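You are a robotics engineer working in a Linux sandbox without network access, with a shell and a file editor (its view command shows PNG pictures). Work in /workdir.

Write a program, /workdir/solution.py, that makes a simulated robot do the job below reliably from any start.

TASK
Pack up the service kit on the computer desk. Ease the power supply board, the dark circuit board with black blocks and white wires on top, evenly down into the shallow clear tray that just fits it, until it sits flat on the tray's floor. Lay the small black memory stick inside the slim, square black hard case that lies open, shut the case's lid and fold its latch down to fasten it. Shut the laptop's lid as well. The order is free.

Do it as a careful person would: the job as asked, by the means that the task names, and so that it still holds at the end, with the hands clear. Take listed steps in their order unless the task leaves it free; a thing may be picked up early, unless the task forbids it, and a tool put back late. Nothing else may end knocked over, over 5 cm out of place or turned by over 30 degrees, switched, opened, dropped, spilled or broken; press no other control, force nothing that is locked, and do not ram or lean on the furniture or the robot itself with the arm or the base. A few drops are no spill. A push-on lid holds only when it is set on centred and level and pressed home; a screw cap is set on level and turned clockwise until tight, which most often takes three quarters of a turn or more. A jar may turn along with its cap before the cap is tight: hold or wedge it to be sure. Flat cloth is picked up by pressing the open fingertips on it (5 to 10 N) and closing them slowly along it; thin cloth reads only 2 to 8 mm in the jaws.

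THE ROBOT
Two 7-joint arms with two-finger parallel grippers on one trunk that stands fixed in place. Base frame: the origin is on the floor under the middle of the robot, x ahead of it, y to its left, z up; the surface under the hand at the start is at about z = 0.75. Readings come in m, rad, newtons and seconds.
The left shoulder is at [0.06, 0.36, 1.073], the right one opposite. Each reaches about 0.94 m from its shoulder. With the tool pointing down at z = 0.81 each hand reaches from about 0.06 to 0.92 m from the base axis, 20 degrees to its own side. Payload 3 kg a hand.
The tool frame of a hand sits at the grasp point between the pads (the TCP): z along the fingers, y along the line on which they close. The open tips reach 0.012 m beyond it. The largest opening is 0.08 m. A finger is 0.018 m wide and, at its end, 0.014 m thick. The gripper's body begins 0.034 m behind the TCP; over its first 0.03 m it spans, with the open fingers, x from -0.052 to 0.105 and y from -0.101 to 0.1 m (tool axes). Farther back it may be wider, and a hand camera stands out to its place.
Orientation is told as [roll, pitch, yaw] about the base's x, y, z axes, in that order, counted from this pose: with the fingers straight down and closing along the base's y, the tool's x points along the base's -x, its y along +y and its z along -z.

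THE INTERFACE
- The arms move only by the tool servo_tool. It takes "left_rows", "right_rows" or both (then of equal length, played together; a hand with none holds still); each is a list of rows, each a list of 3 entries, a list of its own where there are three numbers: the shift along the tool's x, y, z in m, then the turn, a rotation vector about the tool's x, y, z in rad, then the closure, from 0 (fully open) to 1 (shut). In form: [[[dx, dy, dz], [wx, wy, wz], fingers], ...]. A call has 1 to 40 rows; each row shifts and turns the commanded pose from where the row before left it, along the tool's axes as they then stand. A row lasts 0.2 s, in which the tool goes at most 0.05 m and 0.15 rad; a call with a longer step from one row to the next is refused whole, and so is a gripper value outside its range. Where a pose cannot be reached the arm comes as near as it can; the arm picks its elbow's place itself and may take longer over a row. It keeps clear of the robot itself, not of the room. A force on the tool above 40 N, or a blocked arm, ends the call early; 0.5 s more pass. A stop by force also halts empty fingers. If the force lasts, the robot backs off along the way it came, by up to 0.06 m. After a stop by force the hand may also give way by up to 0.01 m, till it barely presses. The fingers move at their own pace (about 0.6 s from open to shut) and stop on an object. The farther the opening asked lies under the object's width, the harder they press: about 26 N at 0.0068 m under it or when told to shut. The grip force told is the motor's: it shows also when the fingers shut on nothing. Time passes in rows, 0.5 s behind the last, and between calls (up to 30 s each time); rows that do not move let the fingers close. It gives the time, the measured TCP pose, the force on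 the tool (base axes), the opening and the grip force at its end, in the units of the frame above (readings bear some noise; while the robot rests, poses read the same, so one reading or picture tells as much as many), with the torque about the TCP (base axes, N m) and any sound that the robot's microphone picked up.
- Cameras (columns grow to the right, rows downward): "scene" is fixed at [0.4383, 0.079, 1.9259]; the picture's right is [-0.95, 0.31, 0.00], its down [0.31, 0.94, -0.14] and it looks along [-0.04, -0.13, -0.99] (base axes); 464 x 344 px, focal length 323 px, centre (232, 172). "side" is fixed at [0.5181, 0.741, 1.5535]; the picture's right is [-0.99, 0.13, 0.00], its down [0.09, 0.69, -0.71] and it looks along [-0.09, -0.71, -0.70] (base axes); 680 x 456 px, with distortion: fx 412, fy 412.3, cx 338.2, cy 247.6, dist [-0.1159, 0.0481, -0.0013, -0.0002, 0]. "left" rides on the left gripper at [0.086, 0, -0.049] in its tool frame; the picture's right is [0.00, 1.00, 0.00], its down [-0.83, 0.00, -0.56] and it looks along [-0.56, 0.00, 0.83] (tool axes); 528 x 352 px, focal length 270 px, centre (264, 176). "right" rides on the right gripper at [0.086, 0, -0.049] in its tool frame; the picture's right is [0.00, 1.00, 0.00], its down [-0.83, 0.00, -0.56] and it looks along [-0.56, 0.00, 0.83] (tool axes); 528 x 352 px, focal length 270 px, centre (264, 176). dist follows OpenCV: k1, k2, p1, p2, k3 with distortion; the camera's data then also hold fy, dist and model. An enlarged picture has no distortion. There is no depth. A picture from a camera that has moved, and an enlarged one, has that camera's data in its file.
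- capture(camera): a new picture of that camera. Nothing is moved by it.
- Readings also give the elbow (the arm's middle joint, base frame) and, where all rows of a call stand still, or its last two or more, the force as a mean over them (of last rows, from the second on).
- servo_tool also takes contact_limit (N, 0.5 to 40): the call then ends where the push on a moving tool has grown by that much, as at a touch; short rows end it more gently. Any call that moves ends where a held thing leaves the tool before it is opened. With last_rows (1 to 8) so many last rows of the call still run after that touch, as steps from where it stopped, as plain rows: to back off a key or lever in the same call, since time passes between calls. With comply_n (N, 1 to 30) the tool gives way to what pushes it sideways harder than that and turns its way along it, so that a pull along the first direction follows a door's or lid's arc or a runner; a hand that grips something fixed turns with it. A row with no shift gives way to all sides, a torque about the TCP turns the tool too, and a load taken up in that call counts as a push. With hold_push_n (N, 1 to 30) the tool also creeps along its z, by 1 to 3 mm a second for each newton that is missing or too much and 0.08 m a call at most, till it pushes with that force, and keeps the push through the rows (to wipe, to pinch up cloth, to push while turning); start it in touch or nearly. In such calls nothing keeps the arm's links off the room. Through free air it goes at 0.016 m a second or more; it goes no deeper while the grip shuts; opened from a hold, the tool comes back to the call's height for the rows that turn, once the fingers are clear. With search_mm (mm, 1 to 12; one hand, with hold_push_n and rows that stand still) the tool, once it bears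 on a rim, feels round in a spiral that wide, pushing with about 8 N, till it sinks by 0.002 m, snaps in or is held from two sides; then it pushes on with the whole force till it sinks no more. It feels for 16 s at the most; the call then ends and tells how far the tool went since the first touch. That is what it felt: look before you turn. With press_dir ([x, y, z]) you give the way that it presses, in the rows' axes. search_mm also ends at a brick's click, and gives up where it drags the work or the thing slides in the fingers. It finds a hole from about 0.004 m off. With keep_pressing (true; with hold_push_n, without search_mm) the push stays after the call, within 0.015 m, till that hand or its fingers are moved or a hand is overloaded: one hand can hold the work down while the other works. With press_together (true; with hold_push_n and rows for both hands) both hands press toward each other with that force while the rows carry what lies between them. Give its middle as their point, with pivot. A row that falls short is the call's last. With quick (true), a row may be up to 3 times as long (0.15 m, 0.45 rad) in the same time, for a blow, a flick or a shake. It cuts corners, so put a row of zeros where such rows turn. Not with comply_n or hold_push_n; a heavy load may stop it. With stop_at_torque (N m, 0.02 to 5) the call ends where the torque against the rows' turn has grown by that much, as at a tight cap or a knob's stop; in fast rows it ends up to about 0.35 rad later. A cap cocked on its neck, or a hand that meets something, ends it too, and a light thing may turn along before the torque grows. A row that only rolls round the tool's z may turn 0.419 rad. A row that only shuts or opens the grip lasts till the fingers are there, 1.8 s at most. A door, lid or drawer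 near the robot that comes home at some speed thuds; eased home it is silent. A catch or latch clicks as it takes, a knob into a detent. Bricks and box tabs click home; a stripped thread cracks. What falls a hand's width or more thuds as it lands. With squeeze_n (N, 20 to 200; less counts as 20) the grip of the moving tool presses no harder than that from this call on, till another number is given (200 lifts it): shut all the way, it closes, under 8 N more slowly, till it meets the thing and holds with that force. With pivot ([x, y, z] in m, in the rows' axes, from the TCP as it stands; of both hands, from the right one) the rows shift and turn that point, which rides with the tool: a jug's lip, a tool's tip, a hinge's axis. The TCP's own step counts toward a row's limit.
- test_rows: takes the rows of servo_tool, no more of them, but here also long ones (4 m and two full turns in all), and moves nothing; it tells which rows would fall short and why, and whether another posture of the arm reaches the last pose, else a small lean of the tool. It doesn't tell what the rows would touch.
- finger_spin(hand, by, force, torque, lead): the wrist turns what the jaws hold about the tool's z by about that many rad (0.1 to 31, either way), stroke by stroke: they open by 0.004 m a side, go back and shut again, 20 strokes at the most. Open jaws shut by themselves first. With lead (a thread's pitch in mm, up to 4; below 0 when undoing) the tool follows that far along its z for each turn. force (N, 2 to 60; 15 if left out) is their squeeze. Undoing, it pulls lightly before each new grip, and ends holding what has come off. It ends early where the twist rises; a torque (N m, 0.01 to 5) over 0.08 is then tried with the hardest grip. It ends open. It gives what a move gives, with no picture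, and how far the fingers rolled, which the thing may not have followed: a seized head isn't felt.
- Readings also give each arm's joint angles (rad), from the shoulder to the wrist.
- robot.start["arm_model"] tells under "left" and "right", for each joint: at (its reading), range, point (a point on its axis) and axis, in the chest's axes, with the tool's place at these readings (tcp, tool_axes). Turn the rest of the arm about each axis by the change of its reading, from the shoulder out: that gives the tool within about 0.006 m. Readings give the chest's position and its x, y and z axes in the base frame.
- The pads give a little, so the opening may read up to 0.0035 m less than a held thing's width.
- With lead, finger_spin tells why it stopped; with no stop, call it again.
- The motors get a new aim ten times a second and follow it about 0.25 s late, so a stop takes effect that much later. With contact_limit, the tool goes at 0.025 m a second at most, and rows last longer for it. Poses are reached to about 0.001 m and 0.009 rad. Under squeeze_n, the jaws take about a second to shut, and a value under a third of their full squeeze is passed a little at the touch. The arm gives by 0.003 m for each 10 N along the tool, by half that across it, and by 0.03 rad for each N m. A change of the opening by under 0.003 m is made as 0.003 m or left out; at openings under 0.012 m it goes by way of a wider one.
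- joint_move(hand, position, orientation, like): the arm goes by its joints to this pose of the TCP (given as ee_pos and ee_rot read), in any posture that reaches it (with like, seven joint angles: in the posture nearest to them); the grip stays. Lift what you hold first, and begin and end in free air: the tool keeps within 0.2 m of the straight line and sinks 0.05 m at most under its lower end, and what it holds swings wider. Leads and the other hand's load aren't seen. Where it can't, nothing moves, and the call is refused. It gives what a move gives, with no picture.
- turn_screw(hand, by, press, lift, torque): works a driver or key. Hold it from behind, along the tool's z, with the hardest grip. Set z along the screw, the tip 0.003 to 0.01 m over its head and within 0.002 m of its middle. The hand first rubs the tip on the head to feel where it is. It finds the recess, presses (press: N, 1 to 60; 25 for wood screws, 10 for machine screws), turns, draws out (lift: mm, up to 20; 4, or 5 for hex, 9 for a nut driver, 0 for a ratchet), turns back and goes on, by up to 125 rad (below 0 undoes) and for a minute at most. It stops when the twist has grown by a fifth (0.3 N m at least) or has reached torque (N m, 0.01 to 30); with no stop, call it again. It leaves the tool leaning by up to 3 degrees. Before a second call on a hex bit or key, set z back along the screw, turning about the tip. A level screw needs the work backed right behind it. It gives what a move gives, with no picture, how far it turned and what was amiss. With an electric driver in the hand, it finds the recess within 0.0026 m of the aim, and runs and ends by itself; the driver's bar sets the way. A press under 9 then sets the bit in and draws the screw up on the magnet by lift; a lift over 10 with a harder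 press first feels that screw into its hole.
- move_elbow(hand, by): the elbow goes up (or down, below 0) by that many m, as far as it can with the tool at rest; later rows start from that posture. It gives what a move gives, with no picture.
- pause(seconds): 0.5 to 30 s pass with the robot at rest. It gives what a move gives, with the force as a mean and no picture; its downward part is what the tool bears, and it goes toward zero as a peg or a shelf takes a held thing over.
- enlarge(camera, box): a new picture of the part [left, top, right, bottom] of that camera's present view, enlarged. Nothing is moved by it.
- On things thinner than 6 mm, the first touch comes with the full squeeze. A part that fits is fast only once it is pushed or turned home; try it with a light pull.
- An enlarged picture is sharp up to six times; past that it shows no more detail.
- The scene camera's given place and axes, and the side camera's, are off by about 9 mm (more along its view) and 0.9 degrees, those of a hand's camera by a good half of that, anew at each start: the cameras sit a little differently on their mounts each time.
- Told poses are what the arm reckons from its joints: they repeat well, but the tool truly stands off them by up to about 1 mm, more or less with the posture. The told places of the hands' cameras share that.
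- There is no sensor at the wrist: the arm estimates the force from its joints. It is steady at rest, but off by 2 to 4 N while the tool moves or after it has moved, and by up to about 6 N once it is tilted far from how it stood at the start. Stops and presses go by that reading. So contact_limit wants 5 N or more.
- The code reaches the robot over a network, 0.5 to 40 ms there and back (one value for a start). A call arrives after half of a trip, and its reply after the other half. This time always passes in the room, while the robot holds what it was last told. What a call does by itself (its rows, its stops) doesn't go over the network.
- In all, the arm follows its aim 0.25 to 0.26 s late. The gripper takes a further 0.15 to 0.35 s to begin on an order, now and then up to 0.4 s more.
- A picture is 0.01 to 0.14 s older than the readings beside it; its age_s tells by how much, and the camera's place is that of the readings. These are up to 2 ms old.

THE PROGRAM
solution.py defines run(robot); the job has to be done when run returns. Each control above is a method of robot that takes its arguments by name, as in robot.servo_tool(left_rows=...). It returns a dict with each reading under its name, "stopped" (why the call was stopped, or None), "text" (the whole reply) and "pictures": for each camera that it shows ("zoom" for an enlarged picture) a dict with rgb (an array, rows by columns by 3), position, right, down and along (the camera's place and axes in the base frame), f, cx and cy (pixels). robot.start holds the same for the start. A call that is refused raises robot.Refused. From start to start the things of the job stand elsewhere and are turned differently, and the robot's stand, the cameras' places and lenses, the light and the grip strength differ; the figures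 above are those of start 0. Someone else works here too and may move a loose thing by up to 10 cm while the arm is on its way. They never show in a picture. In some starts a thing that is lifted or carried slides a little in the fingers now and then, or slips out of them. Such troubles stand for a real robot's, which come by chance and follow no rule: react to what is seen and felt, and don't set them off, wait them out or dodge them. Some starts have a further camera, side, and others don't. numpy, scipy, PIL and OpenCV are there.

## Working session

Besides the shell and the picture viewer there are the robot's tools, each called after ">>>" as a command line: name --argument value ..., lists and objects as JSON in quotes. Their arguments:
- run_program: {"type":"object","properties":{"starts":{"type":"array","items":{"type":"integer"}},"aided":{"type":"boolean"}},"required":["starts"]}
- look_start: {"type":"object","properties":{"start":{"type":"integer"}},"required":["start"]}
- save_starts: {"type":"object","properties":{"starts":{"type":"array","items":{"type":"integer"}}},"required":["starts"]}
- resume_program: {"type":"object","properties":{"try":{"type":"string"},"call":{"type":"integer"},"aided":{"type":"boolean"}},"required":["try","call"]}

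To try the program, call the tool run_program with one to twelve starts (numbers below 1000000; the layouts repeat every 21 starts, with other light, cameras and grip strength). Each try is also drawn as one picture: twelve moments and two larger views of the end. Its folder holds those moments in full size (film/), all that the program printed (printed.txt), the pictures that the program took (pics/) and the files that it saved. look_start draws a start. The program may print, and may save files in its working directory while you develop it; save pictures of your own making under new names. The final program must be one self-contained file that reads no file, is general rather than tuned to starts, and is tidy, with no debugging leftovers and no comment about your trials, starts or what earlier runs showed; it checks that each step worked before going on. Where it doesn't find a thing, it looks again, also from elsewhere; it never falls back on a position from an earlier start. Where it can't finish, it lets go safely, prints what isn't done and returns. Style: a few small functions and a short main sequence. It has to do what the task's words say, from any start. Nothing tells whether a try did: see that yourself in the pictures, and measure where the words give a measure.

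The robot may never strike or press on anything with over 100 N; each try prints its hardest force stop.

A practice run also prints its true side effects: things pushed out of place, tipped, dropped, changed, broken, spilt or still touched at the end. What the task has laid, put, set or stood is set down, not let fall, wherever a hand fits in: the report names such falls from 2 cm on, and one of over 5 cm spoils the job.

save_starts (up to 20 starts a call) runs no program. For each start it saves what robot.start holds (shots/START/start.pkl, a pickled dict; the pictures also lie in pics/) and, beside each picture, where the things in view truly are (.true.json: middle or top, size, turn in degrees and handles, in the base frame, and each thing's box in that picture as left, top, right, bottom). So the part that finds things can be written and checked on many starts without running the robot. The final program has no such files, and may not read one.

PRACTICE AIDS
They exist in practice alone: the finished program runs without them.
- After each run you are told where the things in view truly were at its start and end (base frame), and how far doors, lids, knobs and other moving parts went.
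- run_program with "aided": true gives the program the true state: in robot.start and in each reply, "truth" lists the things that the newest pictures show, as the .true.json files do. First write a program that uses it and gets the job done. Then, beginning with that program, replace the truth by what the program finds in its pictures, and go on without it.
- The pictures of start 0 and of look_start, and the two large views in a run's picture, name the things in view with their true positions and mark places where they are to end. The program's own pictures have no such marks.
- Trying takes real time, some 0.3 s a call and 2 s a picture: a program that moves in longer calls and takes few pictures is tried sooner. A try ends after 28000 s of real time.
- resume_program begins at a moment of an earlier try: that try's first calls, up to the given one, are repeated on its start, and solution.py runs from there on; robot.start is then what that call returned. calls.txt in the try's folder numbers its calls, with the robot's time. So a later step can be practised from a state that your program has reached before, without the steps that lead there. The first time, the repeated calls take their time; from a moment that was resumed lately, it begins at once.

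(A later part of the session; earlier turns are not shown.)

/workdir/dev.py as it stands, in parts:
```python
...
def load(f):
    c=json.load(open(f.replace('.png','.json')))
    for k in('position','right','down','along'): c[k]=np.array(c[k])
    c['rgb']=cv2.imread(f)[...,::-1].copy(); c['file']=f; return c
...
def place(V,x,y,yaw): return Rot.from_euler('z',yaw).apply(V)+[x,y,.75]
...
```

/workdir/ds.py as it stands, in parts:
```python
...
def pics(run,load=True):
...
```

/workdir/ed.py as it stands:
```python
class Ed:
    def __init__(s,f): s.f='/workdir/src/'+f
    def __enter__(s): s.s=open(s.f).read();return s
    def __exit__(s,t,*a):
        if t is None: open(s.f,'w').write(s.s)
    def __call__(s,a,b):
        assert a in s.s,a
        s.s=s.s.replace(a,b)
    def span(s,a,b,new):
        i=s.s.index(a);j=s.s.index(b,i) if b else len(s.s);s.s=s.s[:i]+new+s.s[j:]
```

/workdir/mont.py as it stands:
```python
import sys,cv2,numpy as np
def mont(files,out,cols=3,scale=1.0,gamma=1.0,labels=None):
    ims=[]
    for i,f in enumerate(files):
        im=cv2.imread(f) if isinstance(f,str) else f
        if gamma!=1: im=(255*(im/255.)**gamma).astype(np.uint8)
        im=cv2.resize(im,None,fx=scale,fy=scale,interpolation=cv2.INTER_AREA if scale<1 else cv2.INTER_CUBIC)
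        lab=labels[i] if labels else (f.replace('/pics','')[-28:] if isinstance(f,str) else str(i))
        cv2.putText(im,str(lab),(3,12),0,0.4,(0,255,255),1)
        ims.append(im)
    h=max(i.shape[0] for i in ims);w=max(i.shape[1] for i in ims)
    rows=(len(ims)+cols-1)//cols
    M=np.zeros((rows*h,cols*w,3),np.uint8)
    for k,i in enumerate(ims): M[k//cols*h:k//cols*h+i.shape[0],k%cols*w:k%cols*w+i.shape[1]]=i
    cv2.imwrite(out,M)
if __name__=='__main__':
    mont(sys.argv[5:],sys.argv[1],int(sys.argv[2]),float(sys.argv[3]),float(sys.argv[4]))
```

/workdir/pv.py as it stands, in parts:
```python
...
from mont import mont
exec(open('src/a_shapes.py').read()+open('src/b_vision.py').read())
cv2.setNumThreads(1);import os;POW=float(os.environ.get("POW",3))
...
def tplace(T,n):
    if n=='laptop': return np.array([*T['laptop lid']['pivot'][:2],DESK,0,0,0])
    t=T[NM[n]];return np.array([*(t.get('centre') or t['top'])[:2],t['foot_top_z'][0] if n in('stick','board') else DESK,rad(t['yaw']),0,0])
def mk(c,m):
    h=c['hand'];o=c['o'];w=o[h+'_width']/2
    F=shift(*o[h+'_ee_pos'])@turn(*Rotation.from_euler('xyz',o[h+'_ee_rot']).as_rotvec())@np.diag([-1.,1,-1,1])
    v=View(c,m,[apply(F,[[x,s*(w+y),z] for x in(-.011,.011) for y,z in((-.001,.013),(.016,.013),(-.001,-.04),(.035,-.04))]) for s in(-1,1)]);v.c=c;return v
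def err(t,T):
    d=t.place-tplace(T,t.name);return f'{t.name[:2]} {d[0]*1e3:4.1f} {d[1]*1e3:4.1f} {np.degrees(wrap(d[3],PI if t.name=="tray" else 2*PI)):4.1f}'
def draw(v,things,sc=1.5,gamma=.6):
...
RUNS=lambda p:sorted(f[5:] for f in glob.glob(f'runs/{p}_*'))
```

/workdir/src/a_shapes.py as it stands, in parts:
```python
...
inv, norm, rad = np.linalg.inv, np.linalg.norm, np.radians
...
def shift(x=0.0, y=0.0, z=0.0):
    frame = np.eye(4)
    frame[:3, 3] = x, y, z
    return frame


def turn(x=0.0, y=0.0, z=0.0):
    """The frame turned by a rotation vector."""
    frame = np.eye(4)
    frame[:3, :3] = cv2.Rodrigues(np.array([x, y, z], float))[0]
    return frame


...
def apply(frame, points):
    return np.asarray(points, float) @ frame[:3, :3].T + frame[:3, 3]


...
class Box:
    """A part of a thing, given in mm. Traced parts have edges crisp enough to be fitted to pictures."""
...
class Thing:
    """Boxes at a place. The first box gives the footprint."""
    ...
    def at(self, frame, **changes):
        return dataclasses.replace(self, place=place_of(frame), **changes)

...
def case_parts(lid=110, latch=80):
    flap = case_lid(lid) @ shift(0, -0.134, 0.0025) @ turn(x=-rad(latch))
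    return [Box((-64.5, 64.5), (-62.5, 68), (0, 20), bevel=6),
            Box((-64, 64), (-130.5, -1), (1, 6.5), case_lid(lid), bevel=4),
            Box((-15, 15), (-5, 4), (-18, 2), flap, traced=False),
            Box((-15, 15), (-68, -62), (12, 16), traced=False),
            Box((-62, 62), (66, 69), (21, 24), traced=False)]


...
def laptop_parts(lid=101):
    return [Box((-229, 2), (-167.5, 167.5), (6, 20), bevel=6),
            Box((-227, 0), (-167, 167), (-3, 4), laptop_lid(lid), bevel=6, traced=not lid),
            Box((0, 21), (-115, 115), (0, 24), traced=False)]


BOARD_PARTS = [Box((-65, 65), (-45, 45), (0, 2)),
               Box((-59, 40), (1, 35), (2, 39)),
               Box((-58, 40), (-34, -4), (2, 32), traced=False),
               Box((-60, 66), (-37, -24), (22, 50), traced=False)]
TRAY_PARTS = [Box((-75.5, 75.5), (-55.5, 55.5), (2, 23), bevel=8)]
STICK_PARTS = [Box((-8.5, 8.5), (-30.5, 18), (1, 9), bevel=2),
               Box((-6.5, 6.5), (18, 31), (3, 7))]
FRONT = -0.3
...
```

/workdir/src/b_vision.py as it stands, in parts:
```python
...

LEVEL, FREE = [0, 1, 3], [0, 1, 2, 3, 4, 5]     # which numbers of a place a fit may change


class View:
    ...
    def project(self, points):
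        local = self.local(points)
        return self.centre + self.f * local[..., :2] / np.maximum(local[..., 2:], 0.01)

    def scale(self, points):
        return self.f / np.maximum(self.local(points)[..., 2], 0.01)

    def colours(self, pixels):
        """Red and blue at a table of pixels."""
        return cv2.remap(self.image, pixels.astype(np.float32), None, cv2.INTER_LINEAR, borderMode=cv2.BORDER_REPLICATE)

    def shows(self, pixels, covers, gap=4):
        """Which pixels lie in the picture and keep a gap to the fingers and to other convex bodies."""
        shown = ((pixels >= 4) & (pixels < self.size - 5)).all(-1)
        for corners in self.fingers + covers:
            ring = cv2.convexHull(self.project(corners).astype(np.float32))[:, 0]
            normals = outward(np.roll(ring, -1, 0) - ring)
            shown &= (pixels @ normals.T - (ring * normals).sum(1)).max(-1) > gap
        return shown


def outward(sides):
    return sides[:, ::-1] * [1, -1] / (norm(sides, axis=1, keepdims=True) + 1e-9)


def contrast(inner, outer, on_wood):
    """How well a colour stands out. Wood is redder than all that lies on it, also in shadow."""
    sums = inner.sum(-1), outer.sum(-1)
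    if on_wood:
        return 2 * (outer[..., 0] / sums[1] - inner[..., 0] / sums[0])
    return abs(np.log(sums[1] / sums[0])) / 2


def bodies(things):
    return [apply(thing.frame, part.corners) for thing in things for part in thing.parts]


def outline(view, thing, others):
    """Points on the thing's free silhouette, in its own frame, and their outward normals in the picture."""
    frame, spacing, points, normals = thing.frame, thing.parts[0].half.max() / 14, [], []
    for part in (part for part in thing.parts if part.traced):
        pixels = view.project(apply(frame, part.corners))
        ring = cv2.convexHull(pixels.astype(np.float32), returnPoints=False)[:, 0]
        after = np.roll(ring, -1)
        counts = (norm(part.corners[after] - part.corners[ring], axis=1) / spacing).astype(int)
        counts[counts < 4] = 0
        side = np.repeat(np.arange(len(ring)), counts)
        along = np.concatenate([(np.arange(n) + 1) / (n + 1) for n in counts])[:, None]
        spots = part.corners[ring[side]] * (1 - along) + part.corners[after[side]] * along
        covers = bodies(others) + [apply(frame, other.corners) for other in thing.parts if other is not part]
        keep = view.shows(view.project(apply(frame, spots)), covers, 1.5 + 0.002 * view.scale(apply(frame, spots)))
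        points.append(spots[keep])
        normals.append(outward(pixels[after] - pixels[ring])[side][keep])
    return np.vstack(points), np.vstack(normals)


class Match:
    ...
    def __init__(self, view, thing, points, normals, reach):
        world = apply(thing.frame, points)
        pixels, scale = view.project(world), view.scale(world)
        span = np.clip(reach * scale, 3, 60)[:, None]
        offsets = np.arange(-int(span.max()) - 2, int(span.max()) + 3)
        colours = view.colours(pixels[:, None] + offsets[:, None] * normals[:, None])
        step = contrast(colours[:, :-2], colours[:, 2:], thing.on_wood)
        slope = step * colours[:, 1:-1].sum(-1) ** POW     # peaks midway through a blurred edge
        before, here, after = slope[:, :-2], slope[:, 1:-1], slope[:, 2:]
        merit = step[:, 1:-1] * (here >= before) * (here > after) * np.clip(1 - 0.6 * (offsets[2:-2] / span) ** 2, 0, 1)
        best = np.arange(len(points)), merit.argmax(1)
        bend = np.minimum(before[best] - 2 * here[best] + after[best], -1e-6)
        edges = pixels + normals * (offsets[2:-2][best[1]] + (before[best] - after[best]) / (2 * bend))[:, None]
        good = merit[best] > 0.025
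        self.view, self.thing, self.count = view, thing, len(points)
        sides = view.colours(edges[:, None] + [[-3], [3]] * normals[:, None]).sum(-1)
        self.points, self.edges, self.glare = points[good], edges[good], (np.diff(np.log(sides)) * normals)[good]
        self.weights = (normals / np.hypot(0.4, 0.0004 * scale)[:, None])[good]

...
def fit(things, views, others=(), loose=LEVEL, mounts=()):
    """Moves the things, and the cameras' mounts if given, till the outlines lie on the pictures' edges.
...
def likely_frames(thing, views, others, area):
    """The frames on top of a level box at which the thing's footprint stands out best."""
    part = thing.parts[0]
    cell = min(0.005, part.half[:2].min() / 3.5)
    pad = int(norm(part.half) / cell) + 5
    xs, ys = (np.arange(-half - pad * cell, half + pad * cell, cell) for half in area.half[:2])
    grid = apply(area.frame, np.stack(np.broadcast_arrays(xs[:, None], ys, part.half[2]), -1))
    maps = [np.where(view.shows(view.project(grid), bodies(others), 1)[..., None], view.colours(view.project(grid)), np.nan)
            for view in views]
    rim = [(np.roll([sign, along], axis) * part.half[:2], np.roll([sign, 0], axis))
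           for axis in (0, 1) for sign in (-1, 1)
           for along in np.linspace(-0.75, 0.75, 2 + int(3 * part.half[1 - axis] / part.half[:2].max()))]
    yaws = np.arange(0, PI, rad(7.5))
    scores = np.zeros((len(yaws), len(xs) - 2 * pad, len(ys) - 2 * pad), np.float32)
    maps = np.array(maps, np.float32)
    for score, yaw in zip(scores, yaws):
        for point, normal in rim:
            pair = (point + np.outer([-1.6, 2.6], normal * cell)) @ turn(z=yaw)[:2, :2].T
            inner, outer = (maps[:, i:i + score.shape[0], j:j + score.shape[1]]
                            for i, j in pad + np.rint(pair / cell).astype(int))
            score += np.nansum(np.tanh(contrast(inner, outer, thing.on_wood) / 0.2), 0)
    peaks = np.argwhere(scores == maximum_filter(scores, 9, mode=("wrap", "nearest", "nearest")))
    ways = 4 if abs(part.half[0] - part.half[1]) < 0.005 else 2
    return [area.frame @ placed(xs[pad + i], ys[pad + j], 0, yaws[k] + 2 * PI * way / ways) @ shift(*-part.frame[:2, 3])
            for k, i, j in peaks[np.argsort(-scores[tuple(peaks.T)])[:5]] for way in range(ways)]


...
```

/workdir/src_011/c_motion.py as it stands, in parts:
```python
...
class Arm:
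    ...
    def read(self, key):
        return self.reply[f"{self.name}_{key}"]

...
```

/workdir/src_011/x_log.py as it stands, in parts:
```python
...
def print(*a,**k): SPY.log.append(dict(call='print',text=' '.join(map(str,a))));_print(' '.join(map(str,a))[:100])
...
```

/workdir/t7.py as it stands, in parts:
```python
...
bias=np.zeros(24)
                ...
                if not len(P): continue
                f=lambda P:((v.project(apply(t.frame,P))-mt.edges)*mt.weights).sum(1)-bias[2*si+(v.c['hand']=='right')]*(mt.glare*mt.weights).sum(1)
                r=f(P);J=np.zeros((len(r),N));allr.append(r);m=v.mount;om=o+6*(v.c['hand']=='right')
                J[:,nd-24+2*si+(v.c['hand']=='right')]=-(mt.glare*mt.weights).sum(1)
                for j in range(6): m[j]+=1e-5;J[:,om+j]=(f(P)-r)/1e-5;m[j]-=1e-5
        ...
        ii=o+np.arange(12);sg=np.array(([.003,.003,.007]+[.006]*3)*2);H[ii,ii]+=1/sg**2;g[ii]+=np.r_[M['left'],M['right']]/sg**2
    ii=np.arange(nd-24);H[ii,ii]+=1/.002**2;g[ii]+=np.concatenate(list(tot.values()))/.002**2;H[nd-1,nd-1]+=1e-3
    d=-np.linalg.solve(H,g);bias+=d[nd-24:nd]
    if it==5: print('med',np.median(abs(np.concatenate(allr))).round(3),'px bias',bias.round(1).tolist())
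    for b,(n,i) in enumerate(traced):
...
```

```bash
cd /workdir && python3 - <<'E'
from ed import Ed
with Ed('b_vision.py') as e:
    e.span("        step = contrast(colours","        self.weights","""        step = contrast(colours[:, :-2], colours[:, 2:], thing.on_wood)
        before, here, after = step[:, :-2], step[:, 1:-1], step[:, 2:]
        merit = here * (here >= before) * (here > after) * np.clip(1 - 0.6 * (offsets[2:-2] / span) ** 2, 0, 1)
        best = np.arange(len(points)), merit.argmax(1)
        bend = np.minimum(before[best] - 2 * here[best] + after[best], -1e-6)
        edges = pixels + normals * (offsets[2:-2][best[1]] + (before[best] - after[best]) / (2 * bend))[:, None]
        sides = view.colours(edges[:, None] + [[-3], [3]] * normals[:, None]).sum(-1)
        edges += GLARE * np.diff(np.log(sides)) * normals
        good = merit[best] > 0.025
        self.view, self.thing, self.count = view, thing, len(points)
        self.points, self.edges = points[good], edges[good]
""")
    e("np.clip(reach * scale, 3, 60)","np.minimum(reach * scale + 2.5, 60)")
    e("a fit may change\n","a fit may change\nGLARE = 1.45    # pixels by which blur lets the bright side of an edge eat into the dark one, per unit of log brightness\n")
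with Ed('a_shapes.py') as e:
    e("Box((-64.5, 64.5), (-62.5, 68), (0, 20)","Box((-64.5, 64.5), (-63.5, 68.5), (3, 20)")
    e("Box((-64, 64), (-130.5, -1)","Box((-63.5, 63.5), (-129.5, -1)")
    e("Box((-229, 2), (-167.5, 167.5), (6, 20)","Box((-230, 2), (-168, 168), (8, 16)")
    e("Box((-65, 65), (-45, 45), (0, 2))","Box((-64.5, 64.5), (-44, 45), (0, 1))")
    e("Box((-59, 40), (1, 35), (2, 39))","Box((-59, 38.5), (0, 34), (2, 38.5))")
    e("Box((-75.5, 75.5), (-55.5, 55.5), (2, 23)","Box((-75, 75), (-55, 55), (5, 23)")
    e("(-30.5, 18), (1, 9)","(-31, 18), (2.5, 6)")
    e("Box((-6.5, 6.5), (18, 31), (3, 7))","Box((-6, 6), (18, 31), (3.5, 5.5))")
s=open('t7.py').read()
s=s.replace("-bias[2*si+(v.c['hand']=='right')]*(mt.glare*mt.weights).sum(1)","").replace("=-(mt.glare*mt.weights).sum(1)","=0").replace(",'px bias',bias.round(1).tolist()","")
open('t7.py','w').write(s)
E
export OMP_NUM_THREADS=1; python3 t9.py; python3 t7.py 011 | head -9
```

```text
22 L.58 s.77/.65/.32 c.76/.40/.33 b.73/.60/.49 t.73/.73/.14 | la -1.0 -1.7 -0.2 | st  0.0  0.3 -0.1 | ca -1.0  0.0  0.1 | bo -0.4 -0.7 -0.8 | tr -0.6 -0.4 -0.2 14s
23 L.76 s.78/.63/.34 c.79/.44/.27 b.71/.62/.62 t.68/.68/.33 | la -0.4 -0.8 -0.0 | st  0.3  0.7 -0.8 | ca -0.7 -1.2 -0.6 | bo -0.4 -0.9 -0.8 | tr -0.7 -0.8  0.1 14s
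26 L.75 s.76/.60/.34 c.78/.44/.33 b.70/.56/.43 t.70/.70/.31 | la -0.9 -0.4 -0.0 | st -1.8 -0.4  0.9 | ca -1.4 -0.2 -0.4 | bo -1.2 -0.6 -0.3 | tr -0.6  0.1  0.5 14s
28 L.70 s.72/.61/.00 c.84/.46/.33 b.73/.56/.43 t.71/.71/.00 | la -0.3  0.9 -0.0 | st -1.2  1.7  1.0 | ca -0.1  3.2  0.4 | bo  0.7  2.0  0.4 | tr  0.2  2.0 -0.2 15s
31 L.55 s.75/.58/.35 c.82/.43/.30 b.71/.57/.54 t.72/.72/.19 | la -0.1 -0.4 -0.0 | st -0.5  0.0  0.0 | ca -0.2 -0.2  0.1 | bo  0.7 -0.8 -0.1 | tr  0.4 -0.6  0.4 11s
34 L.47 s.78/.59/.34 c.75/.40/.28 b.70/.56/.54 t.76/.76/.00 | la  0.9 -0.4 -0.0 | st  0.8 -0.4 -0.5 | ca  2.2  1.7  0.7 | bo  3.5  0.6  0.1 | tr  3.6  1.0 -0.0 14s
38 L.54 s.67/.62/.27 c.84/.46/.34 b.70/.58/.59 t.63/.63/.30 | la  1.3 -0.2  0.0 | st -0.7  2.0  0.4 | ca  1.4  0.4  0.4 | bo  1.9  0.7 -0.1 | tr  1.2  1.2  0.5 13s
39 L.69 s.78/.60/.00 c.67/.46/.33 b.73/.58/.50 t.77/.77/.33 | la  0.2 -0.9 -0.0 | st  0.3  0.7  0.1 | ca  0.1  0.6  0.2 | bo  0.9 -0.5 -0.4 | tr  1.4 -0.7 -0.0 12s
40 L.54 s.75/.60/.35 c.59/.37/.29 b.74/.61/.52 t.68/.68/.00 | la  0.8  0.4  0.2 | st -0.3  1.2  0.4 | ca  0.4 -0.7 -0.4 | bo  1.1  0.3 -0.3 | tr  0.6  0.8  0.1 14s
44 L.54 s.76/.62/.33 c.82/.43/.26 b.68/.58/.53 t.71/.71/.34 | la -0.5 -0.4  0.1 | st -0.6  1.0 -0.2 | ca -0.6 -0.5 -0.5 | bo -0.3 -1.3 -0.7 | tr -0.3 -1.6  0.1 14s
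52 L.55 s.75/.57/.30 c.74/.44/.30 b.71/.56/.54 t.69/.69/.20 | la -1.2 -0.7 -0.1 | st -1.5 -1.0  0.1 | ca -1.7 -1.8 -0.1 | bo -0.1 -1.5  0.1 | tr -1.2 -1.1  0.3 15s
55 L.57 s.78/.61/.30 c.84/.42/.31 b.70/.58/.53 t.75/.75/.00 | la  0.5 -2.5 -0.2 | st  0.9 -1.4 -0.6 | ca -0.1 -0.5  0.2 | bo  0.9 -0.4 -0.4 | tr -0.4 -0.2 -0.3 12sTraceback (most recent call last):
  File "/workdir/t7.py", line 42, in <module>
    d=-np.linalg.solve(H,g);bias+=d[nd-24:nd]
       ~~~~~~~~~~~~~~~^^^^^
    r = gufunc(a, b, signature=signature)
    raise LinAlgError("Singular matrix")
numpy.linalg.LinAlgError: Singular matrix
```

```bash
cd /workdir && sed -i 's/H\[nd-1,nd-1\]+=1e-3/H+=1e-3*np.eye(N)/' t7.py && cat > t10.py <<'E'
exec(open('pv.py').read())
TAG={'stow_stick/pick/approach/_confirm':('stick',STICK_PARTS),'stow_stick/pick/_confirm':('stick',STICK_PARTS),'stow_stick/approach/_confirm':('case',case_parts()),'shut_case/approach/_confirm':('case',case_parts()),
'shut_case/_confirm':('case',case_parts(0)),'fasten_latch/approach/_confirm':('case',case_parts(0)),'seat_board/pick/approach/_confirm':('board',BOARD_PARTS),'seat_board/pick/_confirm':('board',BOARD_PARTS),'seat_board/_confirm':('board',BOARD_PARTS),'shut_laptop/_confirm':('laptop',laptop_parts(0))}
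R={k:[] for k in TAG};I={k:[] for k in TAG};g=np.random.default_rng(0)
for run in RUNS('011'):
    M,_=pickle.load(open(f'runs/{run}/fit.pkl','rb'));seen=set()
    for c in ds.pics(run):
        if c['tag'] not in TAG or c['tag'] in seen: continue
        seen.add(c['tag']);n,p=TAG[c['tag']];t=Thing(n,p,place=tplace(c['T'],n)+g.normal(size=6)*[.002,.002,0,.01,0,0]);v=mk(c,M[c['hand']])
        o=[Thing('laptop',laptop_parts(0),place=tplace(c['T'],'laptop'))] if n!='laptop' else []
        h,k=fit([t],[v],o);R[c['tag']].append(f'{run[-2:]}:{h}/{k} '+','.join(err(t,c['T']).split()[1:]));I[c['tag']].append(draw(v,[t]+o,.75))
for i,k in enumerate(R): print(k,' '.join(R[k]));mont(I[k],f'v/c{i}.png',4)
mont(I['seat_board/pick/approach/_confirm'][:8]+I['seat_board/pick/_confirm'][:4]+I['seat_board/_confirm'][:4]+I['shut_case/approach/_confirm'][:8],'v/a.png',4)
E
python3 t10.py; python3 t7.py 011 | head -9
```

```text
stow_stick/pick/approach/_confirm 22:69/71 -1.4,1.1,-0.9 23:69/71 -0.0,-0.3,-0.9 26:73/73 -1.3,-0.1,0.6 28:73/73 0.7,2.0,0.8 31:70/70 -1.0,0.4,-0.2 34:73/73 0.1,0.5,-0.3 38:70/73 1.6,-0.0,-0.2 39:69/69 1.0,-0.1,-0.7 40:73/73 1.3,-0.1,0.6 44:71/71 1.2,1.4,-0.5 52:69/71 -1.0,-2.2,-0.4 55:73/73 1.2,0.5,-0.4
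stow_stick/pick/_confirm 22:70/70 -2.6,0.8,-0.7 23:72/72 0.1,-1.2,-0.6 26:71/71 -1.2,-0.1,0.6 28:71/71 1.5,3.6,0.7 31:69/69 -1.4,-0.5,-0.2 34:73/73 -0.6,0.2,-0.2 38:71/71 2.9,-0.2,-0.3 39:69/70 -0.3,-0.7,-0.5 40:71/71 2.1,0.5,0.7 44:65/71 1.1,0.7,-0.3 52:65/71 -1.5,-2.7,-0.1 55:71/71 1.4,1.6,-0.6
stow_stick/approach/_confirm 22:59/65 0.6,0.4,-0.4 23:41/52 0.9,-1.2,-0.5 26:54/54 1.0,0.9,-0.3 28:41/65 1.0,3.1,0.3 31:60/63 -1.6,0.3,0.1 38:63/63 0.8,0.7,0.4 39:41/65 0.4,-1.5,0.2 40:39/50 2.8,-0.4,-0.2 44:41/52 0.2,1.1,-0.1 52:66/66 -0.6,-1.6,-0.0 55:66/66 -0.2,-0.7,0.5
shut_case/approach/_confirm 22:39/56 0.7,-2.3,-0.1 23:59/64 -1.4,-0.8,-0.9 26:81/82 -1.1,-1.1,-0.4 28:58/66 0.2,-1.2,1.7 31:71/71 -1.4,0.6,-0.3 38:73/73 0.8,1.2,0.4 39:67/73 0.0,-1.4,0.3 40:35/43 0.6,-0.4,-0.5 44:67/67 -0.3,-1.6,-0.8 52:71/73 -1.0,-2.6,-0.2 55:68/71 1.0,-0.7,0.4
shut_case/_confirm 22:34/36 0.1,-1.0,-0.2 23:39/39 -0.6,-1.4,-0.4 26:31/31 -4.3,-0.6,-0.3 28:39/39 -0.5,0.5,0.4 31:39/39 -0.9,-0.5,0.1 38:39/39 -0.5,-0.5,0.5 39:30/30 0.0,0.2,0.5 40:38/38 0.6,-1.4,-0.3 44:39/39 0.4,-3.1,-0.3 52:39/39 -1.0,-3.2,0.1 55:38/39 1.1,-2.5,0.3
fasten_latch/approach/_confirm 22:20/20 -0.9,-0.0,-0.8 23:22/22 -1.2,-1.9,-0.4 26:20/23 3.3,2.6,1.2 28:24/24 -0.6,2.6,0.4 31:65/67 -1.0,-1.1,0.0 38:30/32 1.1,-0.5,0.4 39:18/18 0.6,0.1,0.3 40:66/71 1.2,-2.4,0.4 44:13/13 -0.7,0.6,0.0 52:15/16 1.9,-2.4,-0.1 55:42/69 0.1,-4.7,-0.1
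seat_board/pick/approach/_confirm 22:36/38 -1.0,-1.6,-0.4 23:34/35 -0.8,-0.4,-0.7 26:38/38 -2.9,-0.5,-0.8 28:39/39 -0.8,1.8,0.4 31:38/38 0.5,-0.6,0.8 38:57/57 1.7,1.3,0.2 39:22/22 0.7,-0.7,-0.3 40:22/22 1.8,-1.0,0.1 44:54/55 0.2,-1.6,-0.3 52:37/37 -0.8,-1.2,0.6 55:37/37 0.7,-0.4,-0.3
seat_board/pick/_confirm 22:56/56 -1.1,-1.5,-0.4 23:42/47 -1.3,-0.6,-0.7 26:50/57 -3.1,-0.8,-0.6 28:59/61 -0.5,2.0,0.6 31:56/56 0.8,-0.7,0.7 38:64/64 2.5,-9.7,0.1 39:43/44 0.8,-1.3,-0.4 40:58/58 0.8,-1.2,0.2 44:28/36 0.2,-1.9,-0.4 52:44/44 -0.2,-1.0,0.6 55:57/58 0.6,-0.1,-0.2
seat_board/_confirm 22:25/26 0.9,-1.2,0.7 23:30/30 -1.8,-0.9,-0.1 26:38/38 -3.8,0.6,-0.6 28:38/39 -1.4,2.1,-0.6 31:37/38 -0.2,-1.4,-0.7 38:45/57 0.2,2.0,0.5 39:20/22 -0.0,-1.3,0.0 40:37/37 1.4,-0.4,-0.3 44:46/55 -2.8,0.4,0.2 52:37/37 -0.4,-1.5,-0.6 55:37/37 1.0,-1.7,-0.2
shut_laptop/_confirm 22:21/36 -9.2,4.9,-0.3 23:20/34 -4.5,-2.7,-0.1 26:31/31 -3.8,-0.8,0.0 28:21/35 -3.8,0.2,0.1 31:21/35 -5.2,2.5,-0.1 34:24/34 -2.8,-2.0,0.1 38:20/34 -4.9,1.8,0.3 39:22/36 -4.4,-3.3,-0.0 40:22/34 -5.2,-2.7,0.1 44:21/35 -4.3,2.0,0.5 52:21/35 -6.1,1.4,-0.4 55:20/35 -3.8,2.1,-0.4
med 0.663
('laptop', 0) [-0.2 -0.6  0.1 -1.   1.4 -1.7]
('stick', 0) [ 0.1 -0.1 -0.1  0.   1.  -1.3]
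('stick', 1) [-0.2  0.1 -0.  -0.3  0.9 -0.2]
('case', 0) [-0.3 -0.  -0.3  0.5  1.3 -0.2]
('case', 1) [-0.2 -0.1 -0.5 -0.   0.1 -0.5]
('tray', 0) [ 0.2  0.4  0.2  0.3  1.2 -0.4]
('board', 0) [-0.5 -0.3  1.3  0.7 -1.5 -0.3]
('board', 1) [-0.  -0.2  0.2  0.4  0.   0. ]
```

View /workdir/v/a.png

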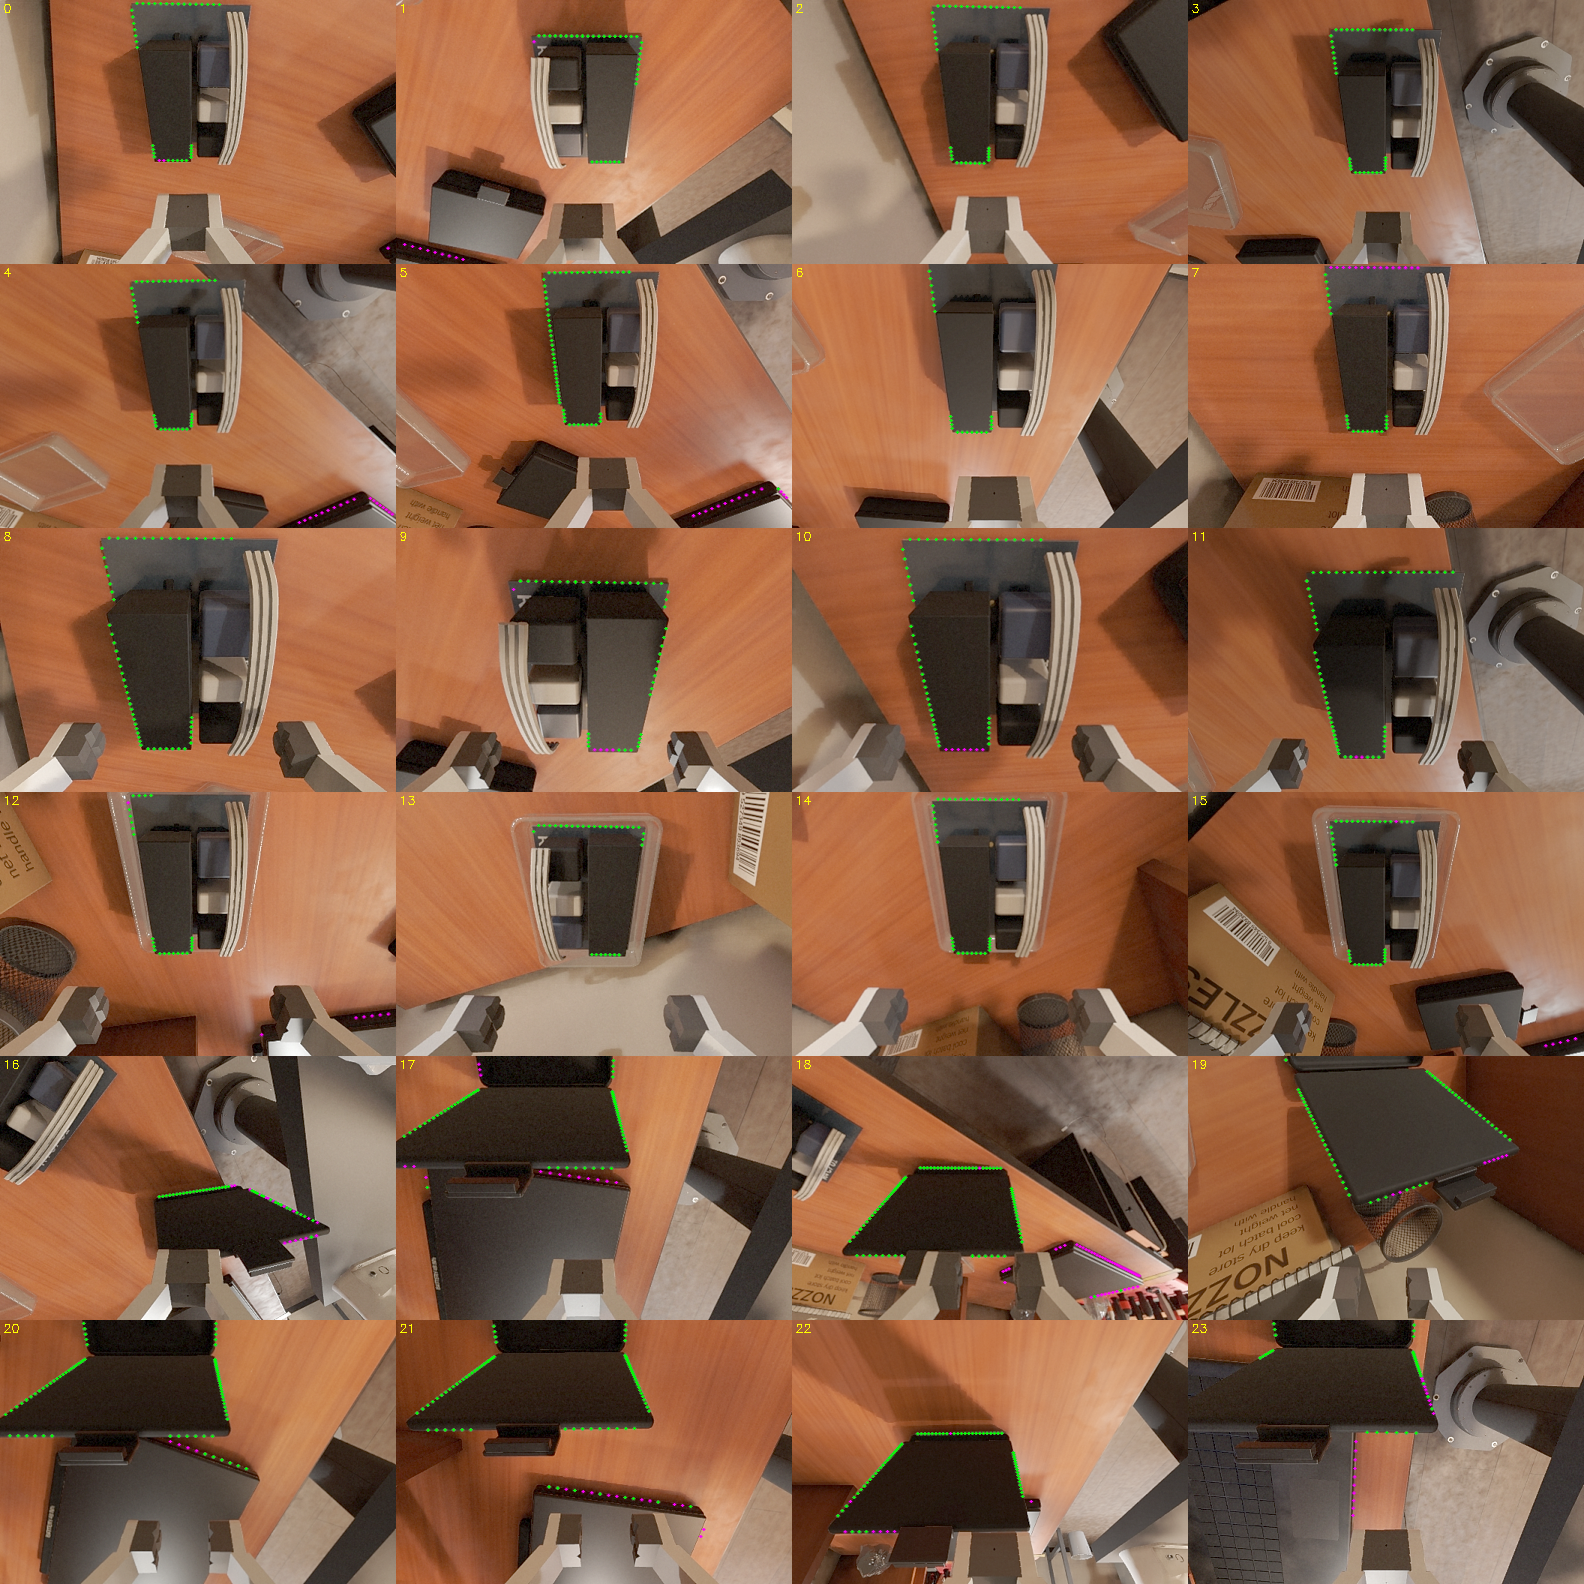

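```bash
cd /workdir && python3 - <<'E'
from ed import Ed
with Ed('b_vision.py') as e:
    e.span("        covers = bodies(others) +","        points.append","""        seen, gap = view.project(apply(frame, spots)), 1.5 + 0.002 * view.scale(apply(frame, spots))
        keep = view.shows(seen, others, gap)
        for sibling in (sibling for sibling in thing.parts if sibling is not part):
            keep &= view.beside(seen, apply(frame, sibling.corners)) > (0 if sibling.traced else gap)
""")
    e.span("    def shows(self","def outward",'''    def beside(self, pixels, corners):
        """How far pixels lie outside the outline of a convex body."""
        ring = cv2.convexHull(self.project(corners).astype(np.float32))[:, 0]
        normals = outward(np.roll(ring, -1, 0) - ring)
        return (pixels @ normals.T - (ring * normals).sum(1)).max(-1)

    def shows(self, pixels, others, gap):
        """Which pixels lie in the picture and keep a gap to the fingers and to other things."""
        shown = ((pixels >= 4) & (pixels < self.size - 5)).all(-1)
        for corners in self.fingers + [apply(other.frame, part.corners) for other in others for part in other.parts]:
            shown &= self.beside(pixels, corners) > gap
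        return shown


''')
    e.span("def bodies(","def outline(","")
    e("bodies(others), 1","others, 1")
s=open('t10.py').read()
s=s.replace("+','.join(err(t,c['T']).split()[1:])","+'%s%.1f,%.1f'%(c['hand'][0],*((t.place-tplace(c['T'],n))[:3]@turn(z=c['o'][c['hand']+'_ee_rot'][2])[:3,:3])[:2]*1e3)")
open('t10.py','w').write(s)
E
export OMP_NUM_THREADS=1; python3 t9.py | cut -c1-70;python3 t10.py | grep "pick/_c\|latch\|pick/app"; cat > t11.py <<'E'
exec(open('pv.py').read())
def relief(v):
    l=np.log(v.image.sum(-1));return np.uint8(np.clip(128+400*(l-cv2.GaussianBlur(l,(0,0),8)),0,255))
for run in RUNS('011'):
    M,_=pickle.load(open(f'runs/{run}/fit.pkl','rb'));D=ds.pics(run)
    for i,c in enumerate(D):
        if c['tag']=='seat_board/pick' and D[i-1]['tag']!=c['tag']:
            v=mk(c,M['right']);t=Thing('board',BOARD_PARTS,place=tplace(D[i-1]['T'],'board'));a=relief(v);mask=np.zeros_like(a)
            cv2.fillConvexPoly(mask,cv2.convexHull(np.int32(v.project(apply(t.frame,t.parts[2].corners)))),255)
            p=cv2.goodFeaturesToTrack(a,30,.02,12,mask=mask,blockSize=9);out=[]
            for d in D[i+1:i+3]:
                if d['tag'] not in('seat_board/pick','seat_board/approach/_confirm'): break
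                b=relief(mk(d,M['right']));q,_,_=cv2.calcOpticalFlowPyrLK(a,b,p,None,winSize=(31,31));out.append('%.1f ncc %.2f'%(np.median(norm(q-p,axis=-1)),np.corrcoef(a[mask>0],b[mask>0])[0,1]))
            print(run[-2:],c['k'],len(p),out)
E
python3 t11.py
```

```text
22 L.58 s.77/.64/.32 c.76/.40/.32 b.73/.60/.50 t.73/.73/.14 | la -1.0 
23 L.76 s.79/.58/.35 c.79/.44/.27 b.74/.60/.57 t.67/.67/.32 | la -0.4 
26 L.75 s.77/.59/.34 c.78/.45/.32 b.73/.55/.46 t.70/.70/.31 | la -0.9 
28 L.70 s.73/.61/.00 c.84/.48/.32 b.74/.53/.46 t.71/.71/.00 | la -0.3 
31 L.55 s.76/.56/.35 c.81/.43/.29 b.75/.50/.50 t.72/.72/.20 | la -0.1 
34 L.47 s.79/.57/.32 c.75/.39/.27 b.73/.53/.50 t.76/.76/.00 | la  0.8 
38 L.54 s.69/.63/.27 c.83/.46/.34 b.72/.55/.55 t.63/.63/.30 | la  1.3 
39 L.69 s.79/.62/.00 c.68/.46/.33 b.73/.53/.49 t.78/.78/.33 | la  0.2 
40 L.54 s.74/.61/.36 c.60/.38/.28 b.75/.59/.50 t.69/.69/.00 | la  0.8 
44 L.54 s.79/.62/.32 c.82/.42/.26 b.72/.59/.52 t.71/.71/.34 | la -0.6 
52 L.55 s.77/.55/.32 c.74/.44/.29 b.77/.52/.50 t.69/.69/.20 | la -1.2 
55 L.57 s.79/.58/.31 c.84/.42/.30 b.74/.55/.49 t.75/.75/.00 | la  0.5 
stow_stick/pick/approach/_confirm 22:74/77 l-1.0,1.5 23:75/77 l-0.3,-0.0 26:76/77 r-0.5,1.1 28:77/77 l2.1,0.5 31:76/76 r0.1,1.2 34:77/77 r0.6,-0.0 38:71/77 l1.5,-0.7 39:77/77 l0.9,-0.5 40:77/77 l0.9,-0.8 44:77/77 l1.2,-1.0 52:75/77 r-2.4,0.5 55:75/77 r0.6,-1.0
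stow_stick/pick/_confirm 22:76/77 l-2.2,1.4 23:75/77 l-1.2,-0.3 26:73/75 r-0.5,1.0 28:74/75 l3.9,0.7 31:74/76 r-0.9,1.3 34:75/77 r0.3,0.6 38:74/75 l2.6,-1.4 39:74/77 l-0.5,-0.5 40:74/75 l2.0,-0.9 44:67/77 l0.5,-1.2 52:68/77 r-3.0,0.8 55:73/75 r1.9,-1.1
fasten_latch/approach/_confirm 22:38/38 r-0.5,0.6 23:40/40 r2.3,-1.4 26:28/38 r-2.1,0.4 28:62/62 r-1.2,2.2 31:75/90 r-0.7,0.1 38:40/56 r-0.7,0.7 39:36/36 r-0.3,-0.7 40:66/71 r-2.5,-1.0 44:38/38 r1.0,-0.4 52:58/58 r-2.9,0.8 55:52/91 r-4.7,0.9
seat_board/pick/approach/_confirm 22:59/61 r-1.3,-0.7 23:56/57 r0.1,1.3 26:60/61 r-2.8,-0.8 28:61/61 r1.4,1.6 31:57/57 r-0.0,-0.8 38:58/58 r2.1,-0.2 39:45/45 r-0.9,-0.5 40:45/45 r1.7,-0.6 44:55/57 r-1.5,0.8 52:60/60 r-1.3,-0.3 55:59/59 r-0.3,-0.5
seat_board/pick/_confirm 22:58/59 r-1.4,-1.0 23:52/57 r0.3,1.5 26:56/60 r-2.9,-1.2 28:59/65 r1.7,1.1 31:58/58 r0.1,-1.0 38:65/65 r-4.9,-8.7 39:44/46 r-1.6,-0.6 40:61/61 r0.8,-1.2 44:47/55 r-1.8,1.1 52:61/61 r-0.7,-0.9 55:59/60 r0.0,-0.5
22 150 30 ['0.2 ncc 0.97', '3.3 ncc 0.42']
23 134 30 ['0.4 ncc 0.88', '4.3 ncc 0.56']
26 139 30 ['0.1 ncc 0.98']
26 268 30 ['0.3 ncc 0.98', '12.3 ncc 0.19']
28 192 30 ['0.3 ncc 0.97', '10.5 ncc 0.50']
31 123 30 ['0.1 ncc 0.98', '3.5 ncc 0.63']
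38 282 30 ['0.1 ncc 0.98', '1.4 ncc 0.78']
39 122 30 ['25.4 ncc 0.00', '28.5 ncc 0.04']
39 267 30 ['0.1 ncc 0.98', '4.5 ncc 0.46']
40 166 30 ['0.2 ncc 0.97', '1.9 ncc 0.55']
44 135 30 ['0.9 ncc 0.90', '3.1 ncc 0.54']
52 127 30 ['30.3 ncc 0.09', '28.1 ncc 0.09']
52 272 30 ['0.1 ncc 0.98', '2.9 ncc 0.57']
55 122 30 ['0.2 ncc 0.95']
55 285 30 ['2.4 ncc 0.73', '6.8 ncc 0.42']
```

```bash
cd /workdir && cat > t11.py <<'E'
exec(open('pv.py').read())
def relief(v):
    return np.tanh(np.hypot(*np.gradient(np.log(v.image.sum(-1))))*20)
I=[]
for run in RUNS('011'):
    M,_=pickle.load(open(f'runs/{run}/fit.pkl','rb'));D=ds.pics(run)
    P=lambda c:shift(*c['o']['right_ee_pos'])@turn(*Rotation.from_euler('xyz',c['o']['right_ee_rot']).as_rotvec())
    for i,c in enumerate(D):
        if c['tag']=='seat_board/pick' and D[i-1]['tag']!=c['tag']:
            v=mk(c,M['right']);t=Thing('board',BOARD_PARTS,place=tplace(D[i-1]['T'],'board'));a=relief(v);fit([t],[v]);hold=inv(P(c))@t.frame;out=[]
            for d in D[i:i+3]:
                if d['tag'] not in('seat_board/pick','seat_board/approach/_confirm'): break
                w=mk(d,M['right']);u=t.at(P(d)@hold);z=u.place[2];h,n=fit([u],[w],loose=[2])
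                r=cv2.matchTemplate(relief(w)[20:-20,124:-124],a[60:-60,164:-164],cv2.TM_CCOEFF_NORMED);pk=np.unravel_index(r.argmax(),r.shape)
                out.append('%.1f %d/%d tm %d,%d %.2f/%.2f'%((u.place[2]-z)*1e3,h,n,pk[0]-40,pk[1]-40,r.max(),r[40,40]))
                if d is D[i+2]: I.append(draw(w,[u,Thing('tray',TRAY_PARTS,place=tplace(d['T'],'tray'))],.75))
            print(run[-2:],c['k'],out)
mont(I[:12],'v/a.png',4)
E
python3 t11.py
```

```text
22 150 ['0.1 34/34 tm 0,0 1.00/1.00', '-0.4 34/34 tm 0,0 0.60/0.60', '-1.1 35/35 tm -2,-1 0.26/0.25']
23 134 ['0.1 27/29 tm 0,0 1.00/1.00', '0.0 27/29 tm 0,0 0.36/0.36', '3.2 19/30 tm -1,-1 0.37/0.36']
26 139 ['-0.1 35/35 tm 0,0 1.00/1.00', '-0.2 35/35 tm 0,0 0.70/0.70']
26 268 ['-0.0 35/35 tm 0,0 1.00/1.00', '-0.2 34/35 tm 0,0 0.73/0.73', '-0.7 14/35 tm -7,0 0.43/0.33']
28 192 ['-0.0 36/36 tm 0,0 1.00/1.00', '0.4 36/36 tm 0,0 0.55/0.55', '0.1 36/36 tm 1,0 0.38/0.38']
31 123 ['0.0 35/35 tm 0,0 1.00/1.00', '-0.1 35/35 tm 0,0 0.73/0.73', '0.4 34/35 tm 0,0 0.49/0.49']
38 282 ['-0.1 31/31 tm 0,0 1.00/1.00', '-0.7 32/32 tm 0,0 0.64/0.64', '0.5 31/31 tm 0,0 0.39/0.39']
39 122 ['0.1 14/14 tm 0,0 1.00/1.00', '-14.5 18/19 tm -11,-5 0.35/0.24', '-0.9 9/14 tm -14,-6 0.39/0.28']
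39 267 ['0.0 14/14 tm 0,0 1.00/1.00', '0.7 14/14 tm 0,0 0.84/0.84', '1.8 13/13 tm -1,0 0.58/0.58']
40 166 ['0.0 32/33 tm 0,0 1.00/1.00', '0.3 28/33 tm 0,0 0.60/0.60', '0.2 13/33 tm 0,0 0.37/0.37']
44 135 ['0.1 28/30 tm 0,0 1.00/1.00', '0.5 28/30 tm 0,0 0.39/0.39', '4.3 21/29 tm 0,-1 0.36/0.36']
52 127 ['0.0 28/31 tm 0,0 1.00/1.00', '-15.1 44/53 tm -18,-2 0.36/0.21', '2.5 9/30 tm -18,-3 0.28/0.19']
52 272 ['0.1 33/34 tm 0,0 1.00/1.00', '-0.0 33/34 tm 0,0 0.72/0.72', '1.1 23/31 tm 0,0 0.46/0.46']
55 122 ['-0.1 30/30 tm 0,0 1.00/1.00', '0.1 30/30 tm 0,0 0.71/0.71']
55 285 ['-0.1 30/30 tm 0,0 1.00/1.00', '-0.3 31/31 tm -1,-1 0.56/0.54', '0.3 13/30 tm -2,0 0.39/0.37']
```

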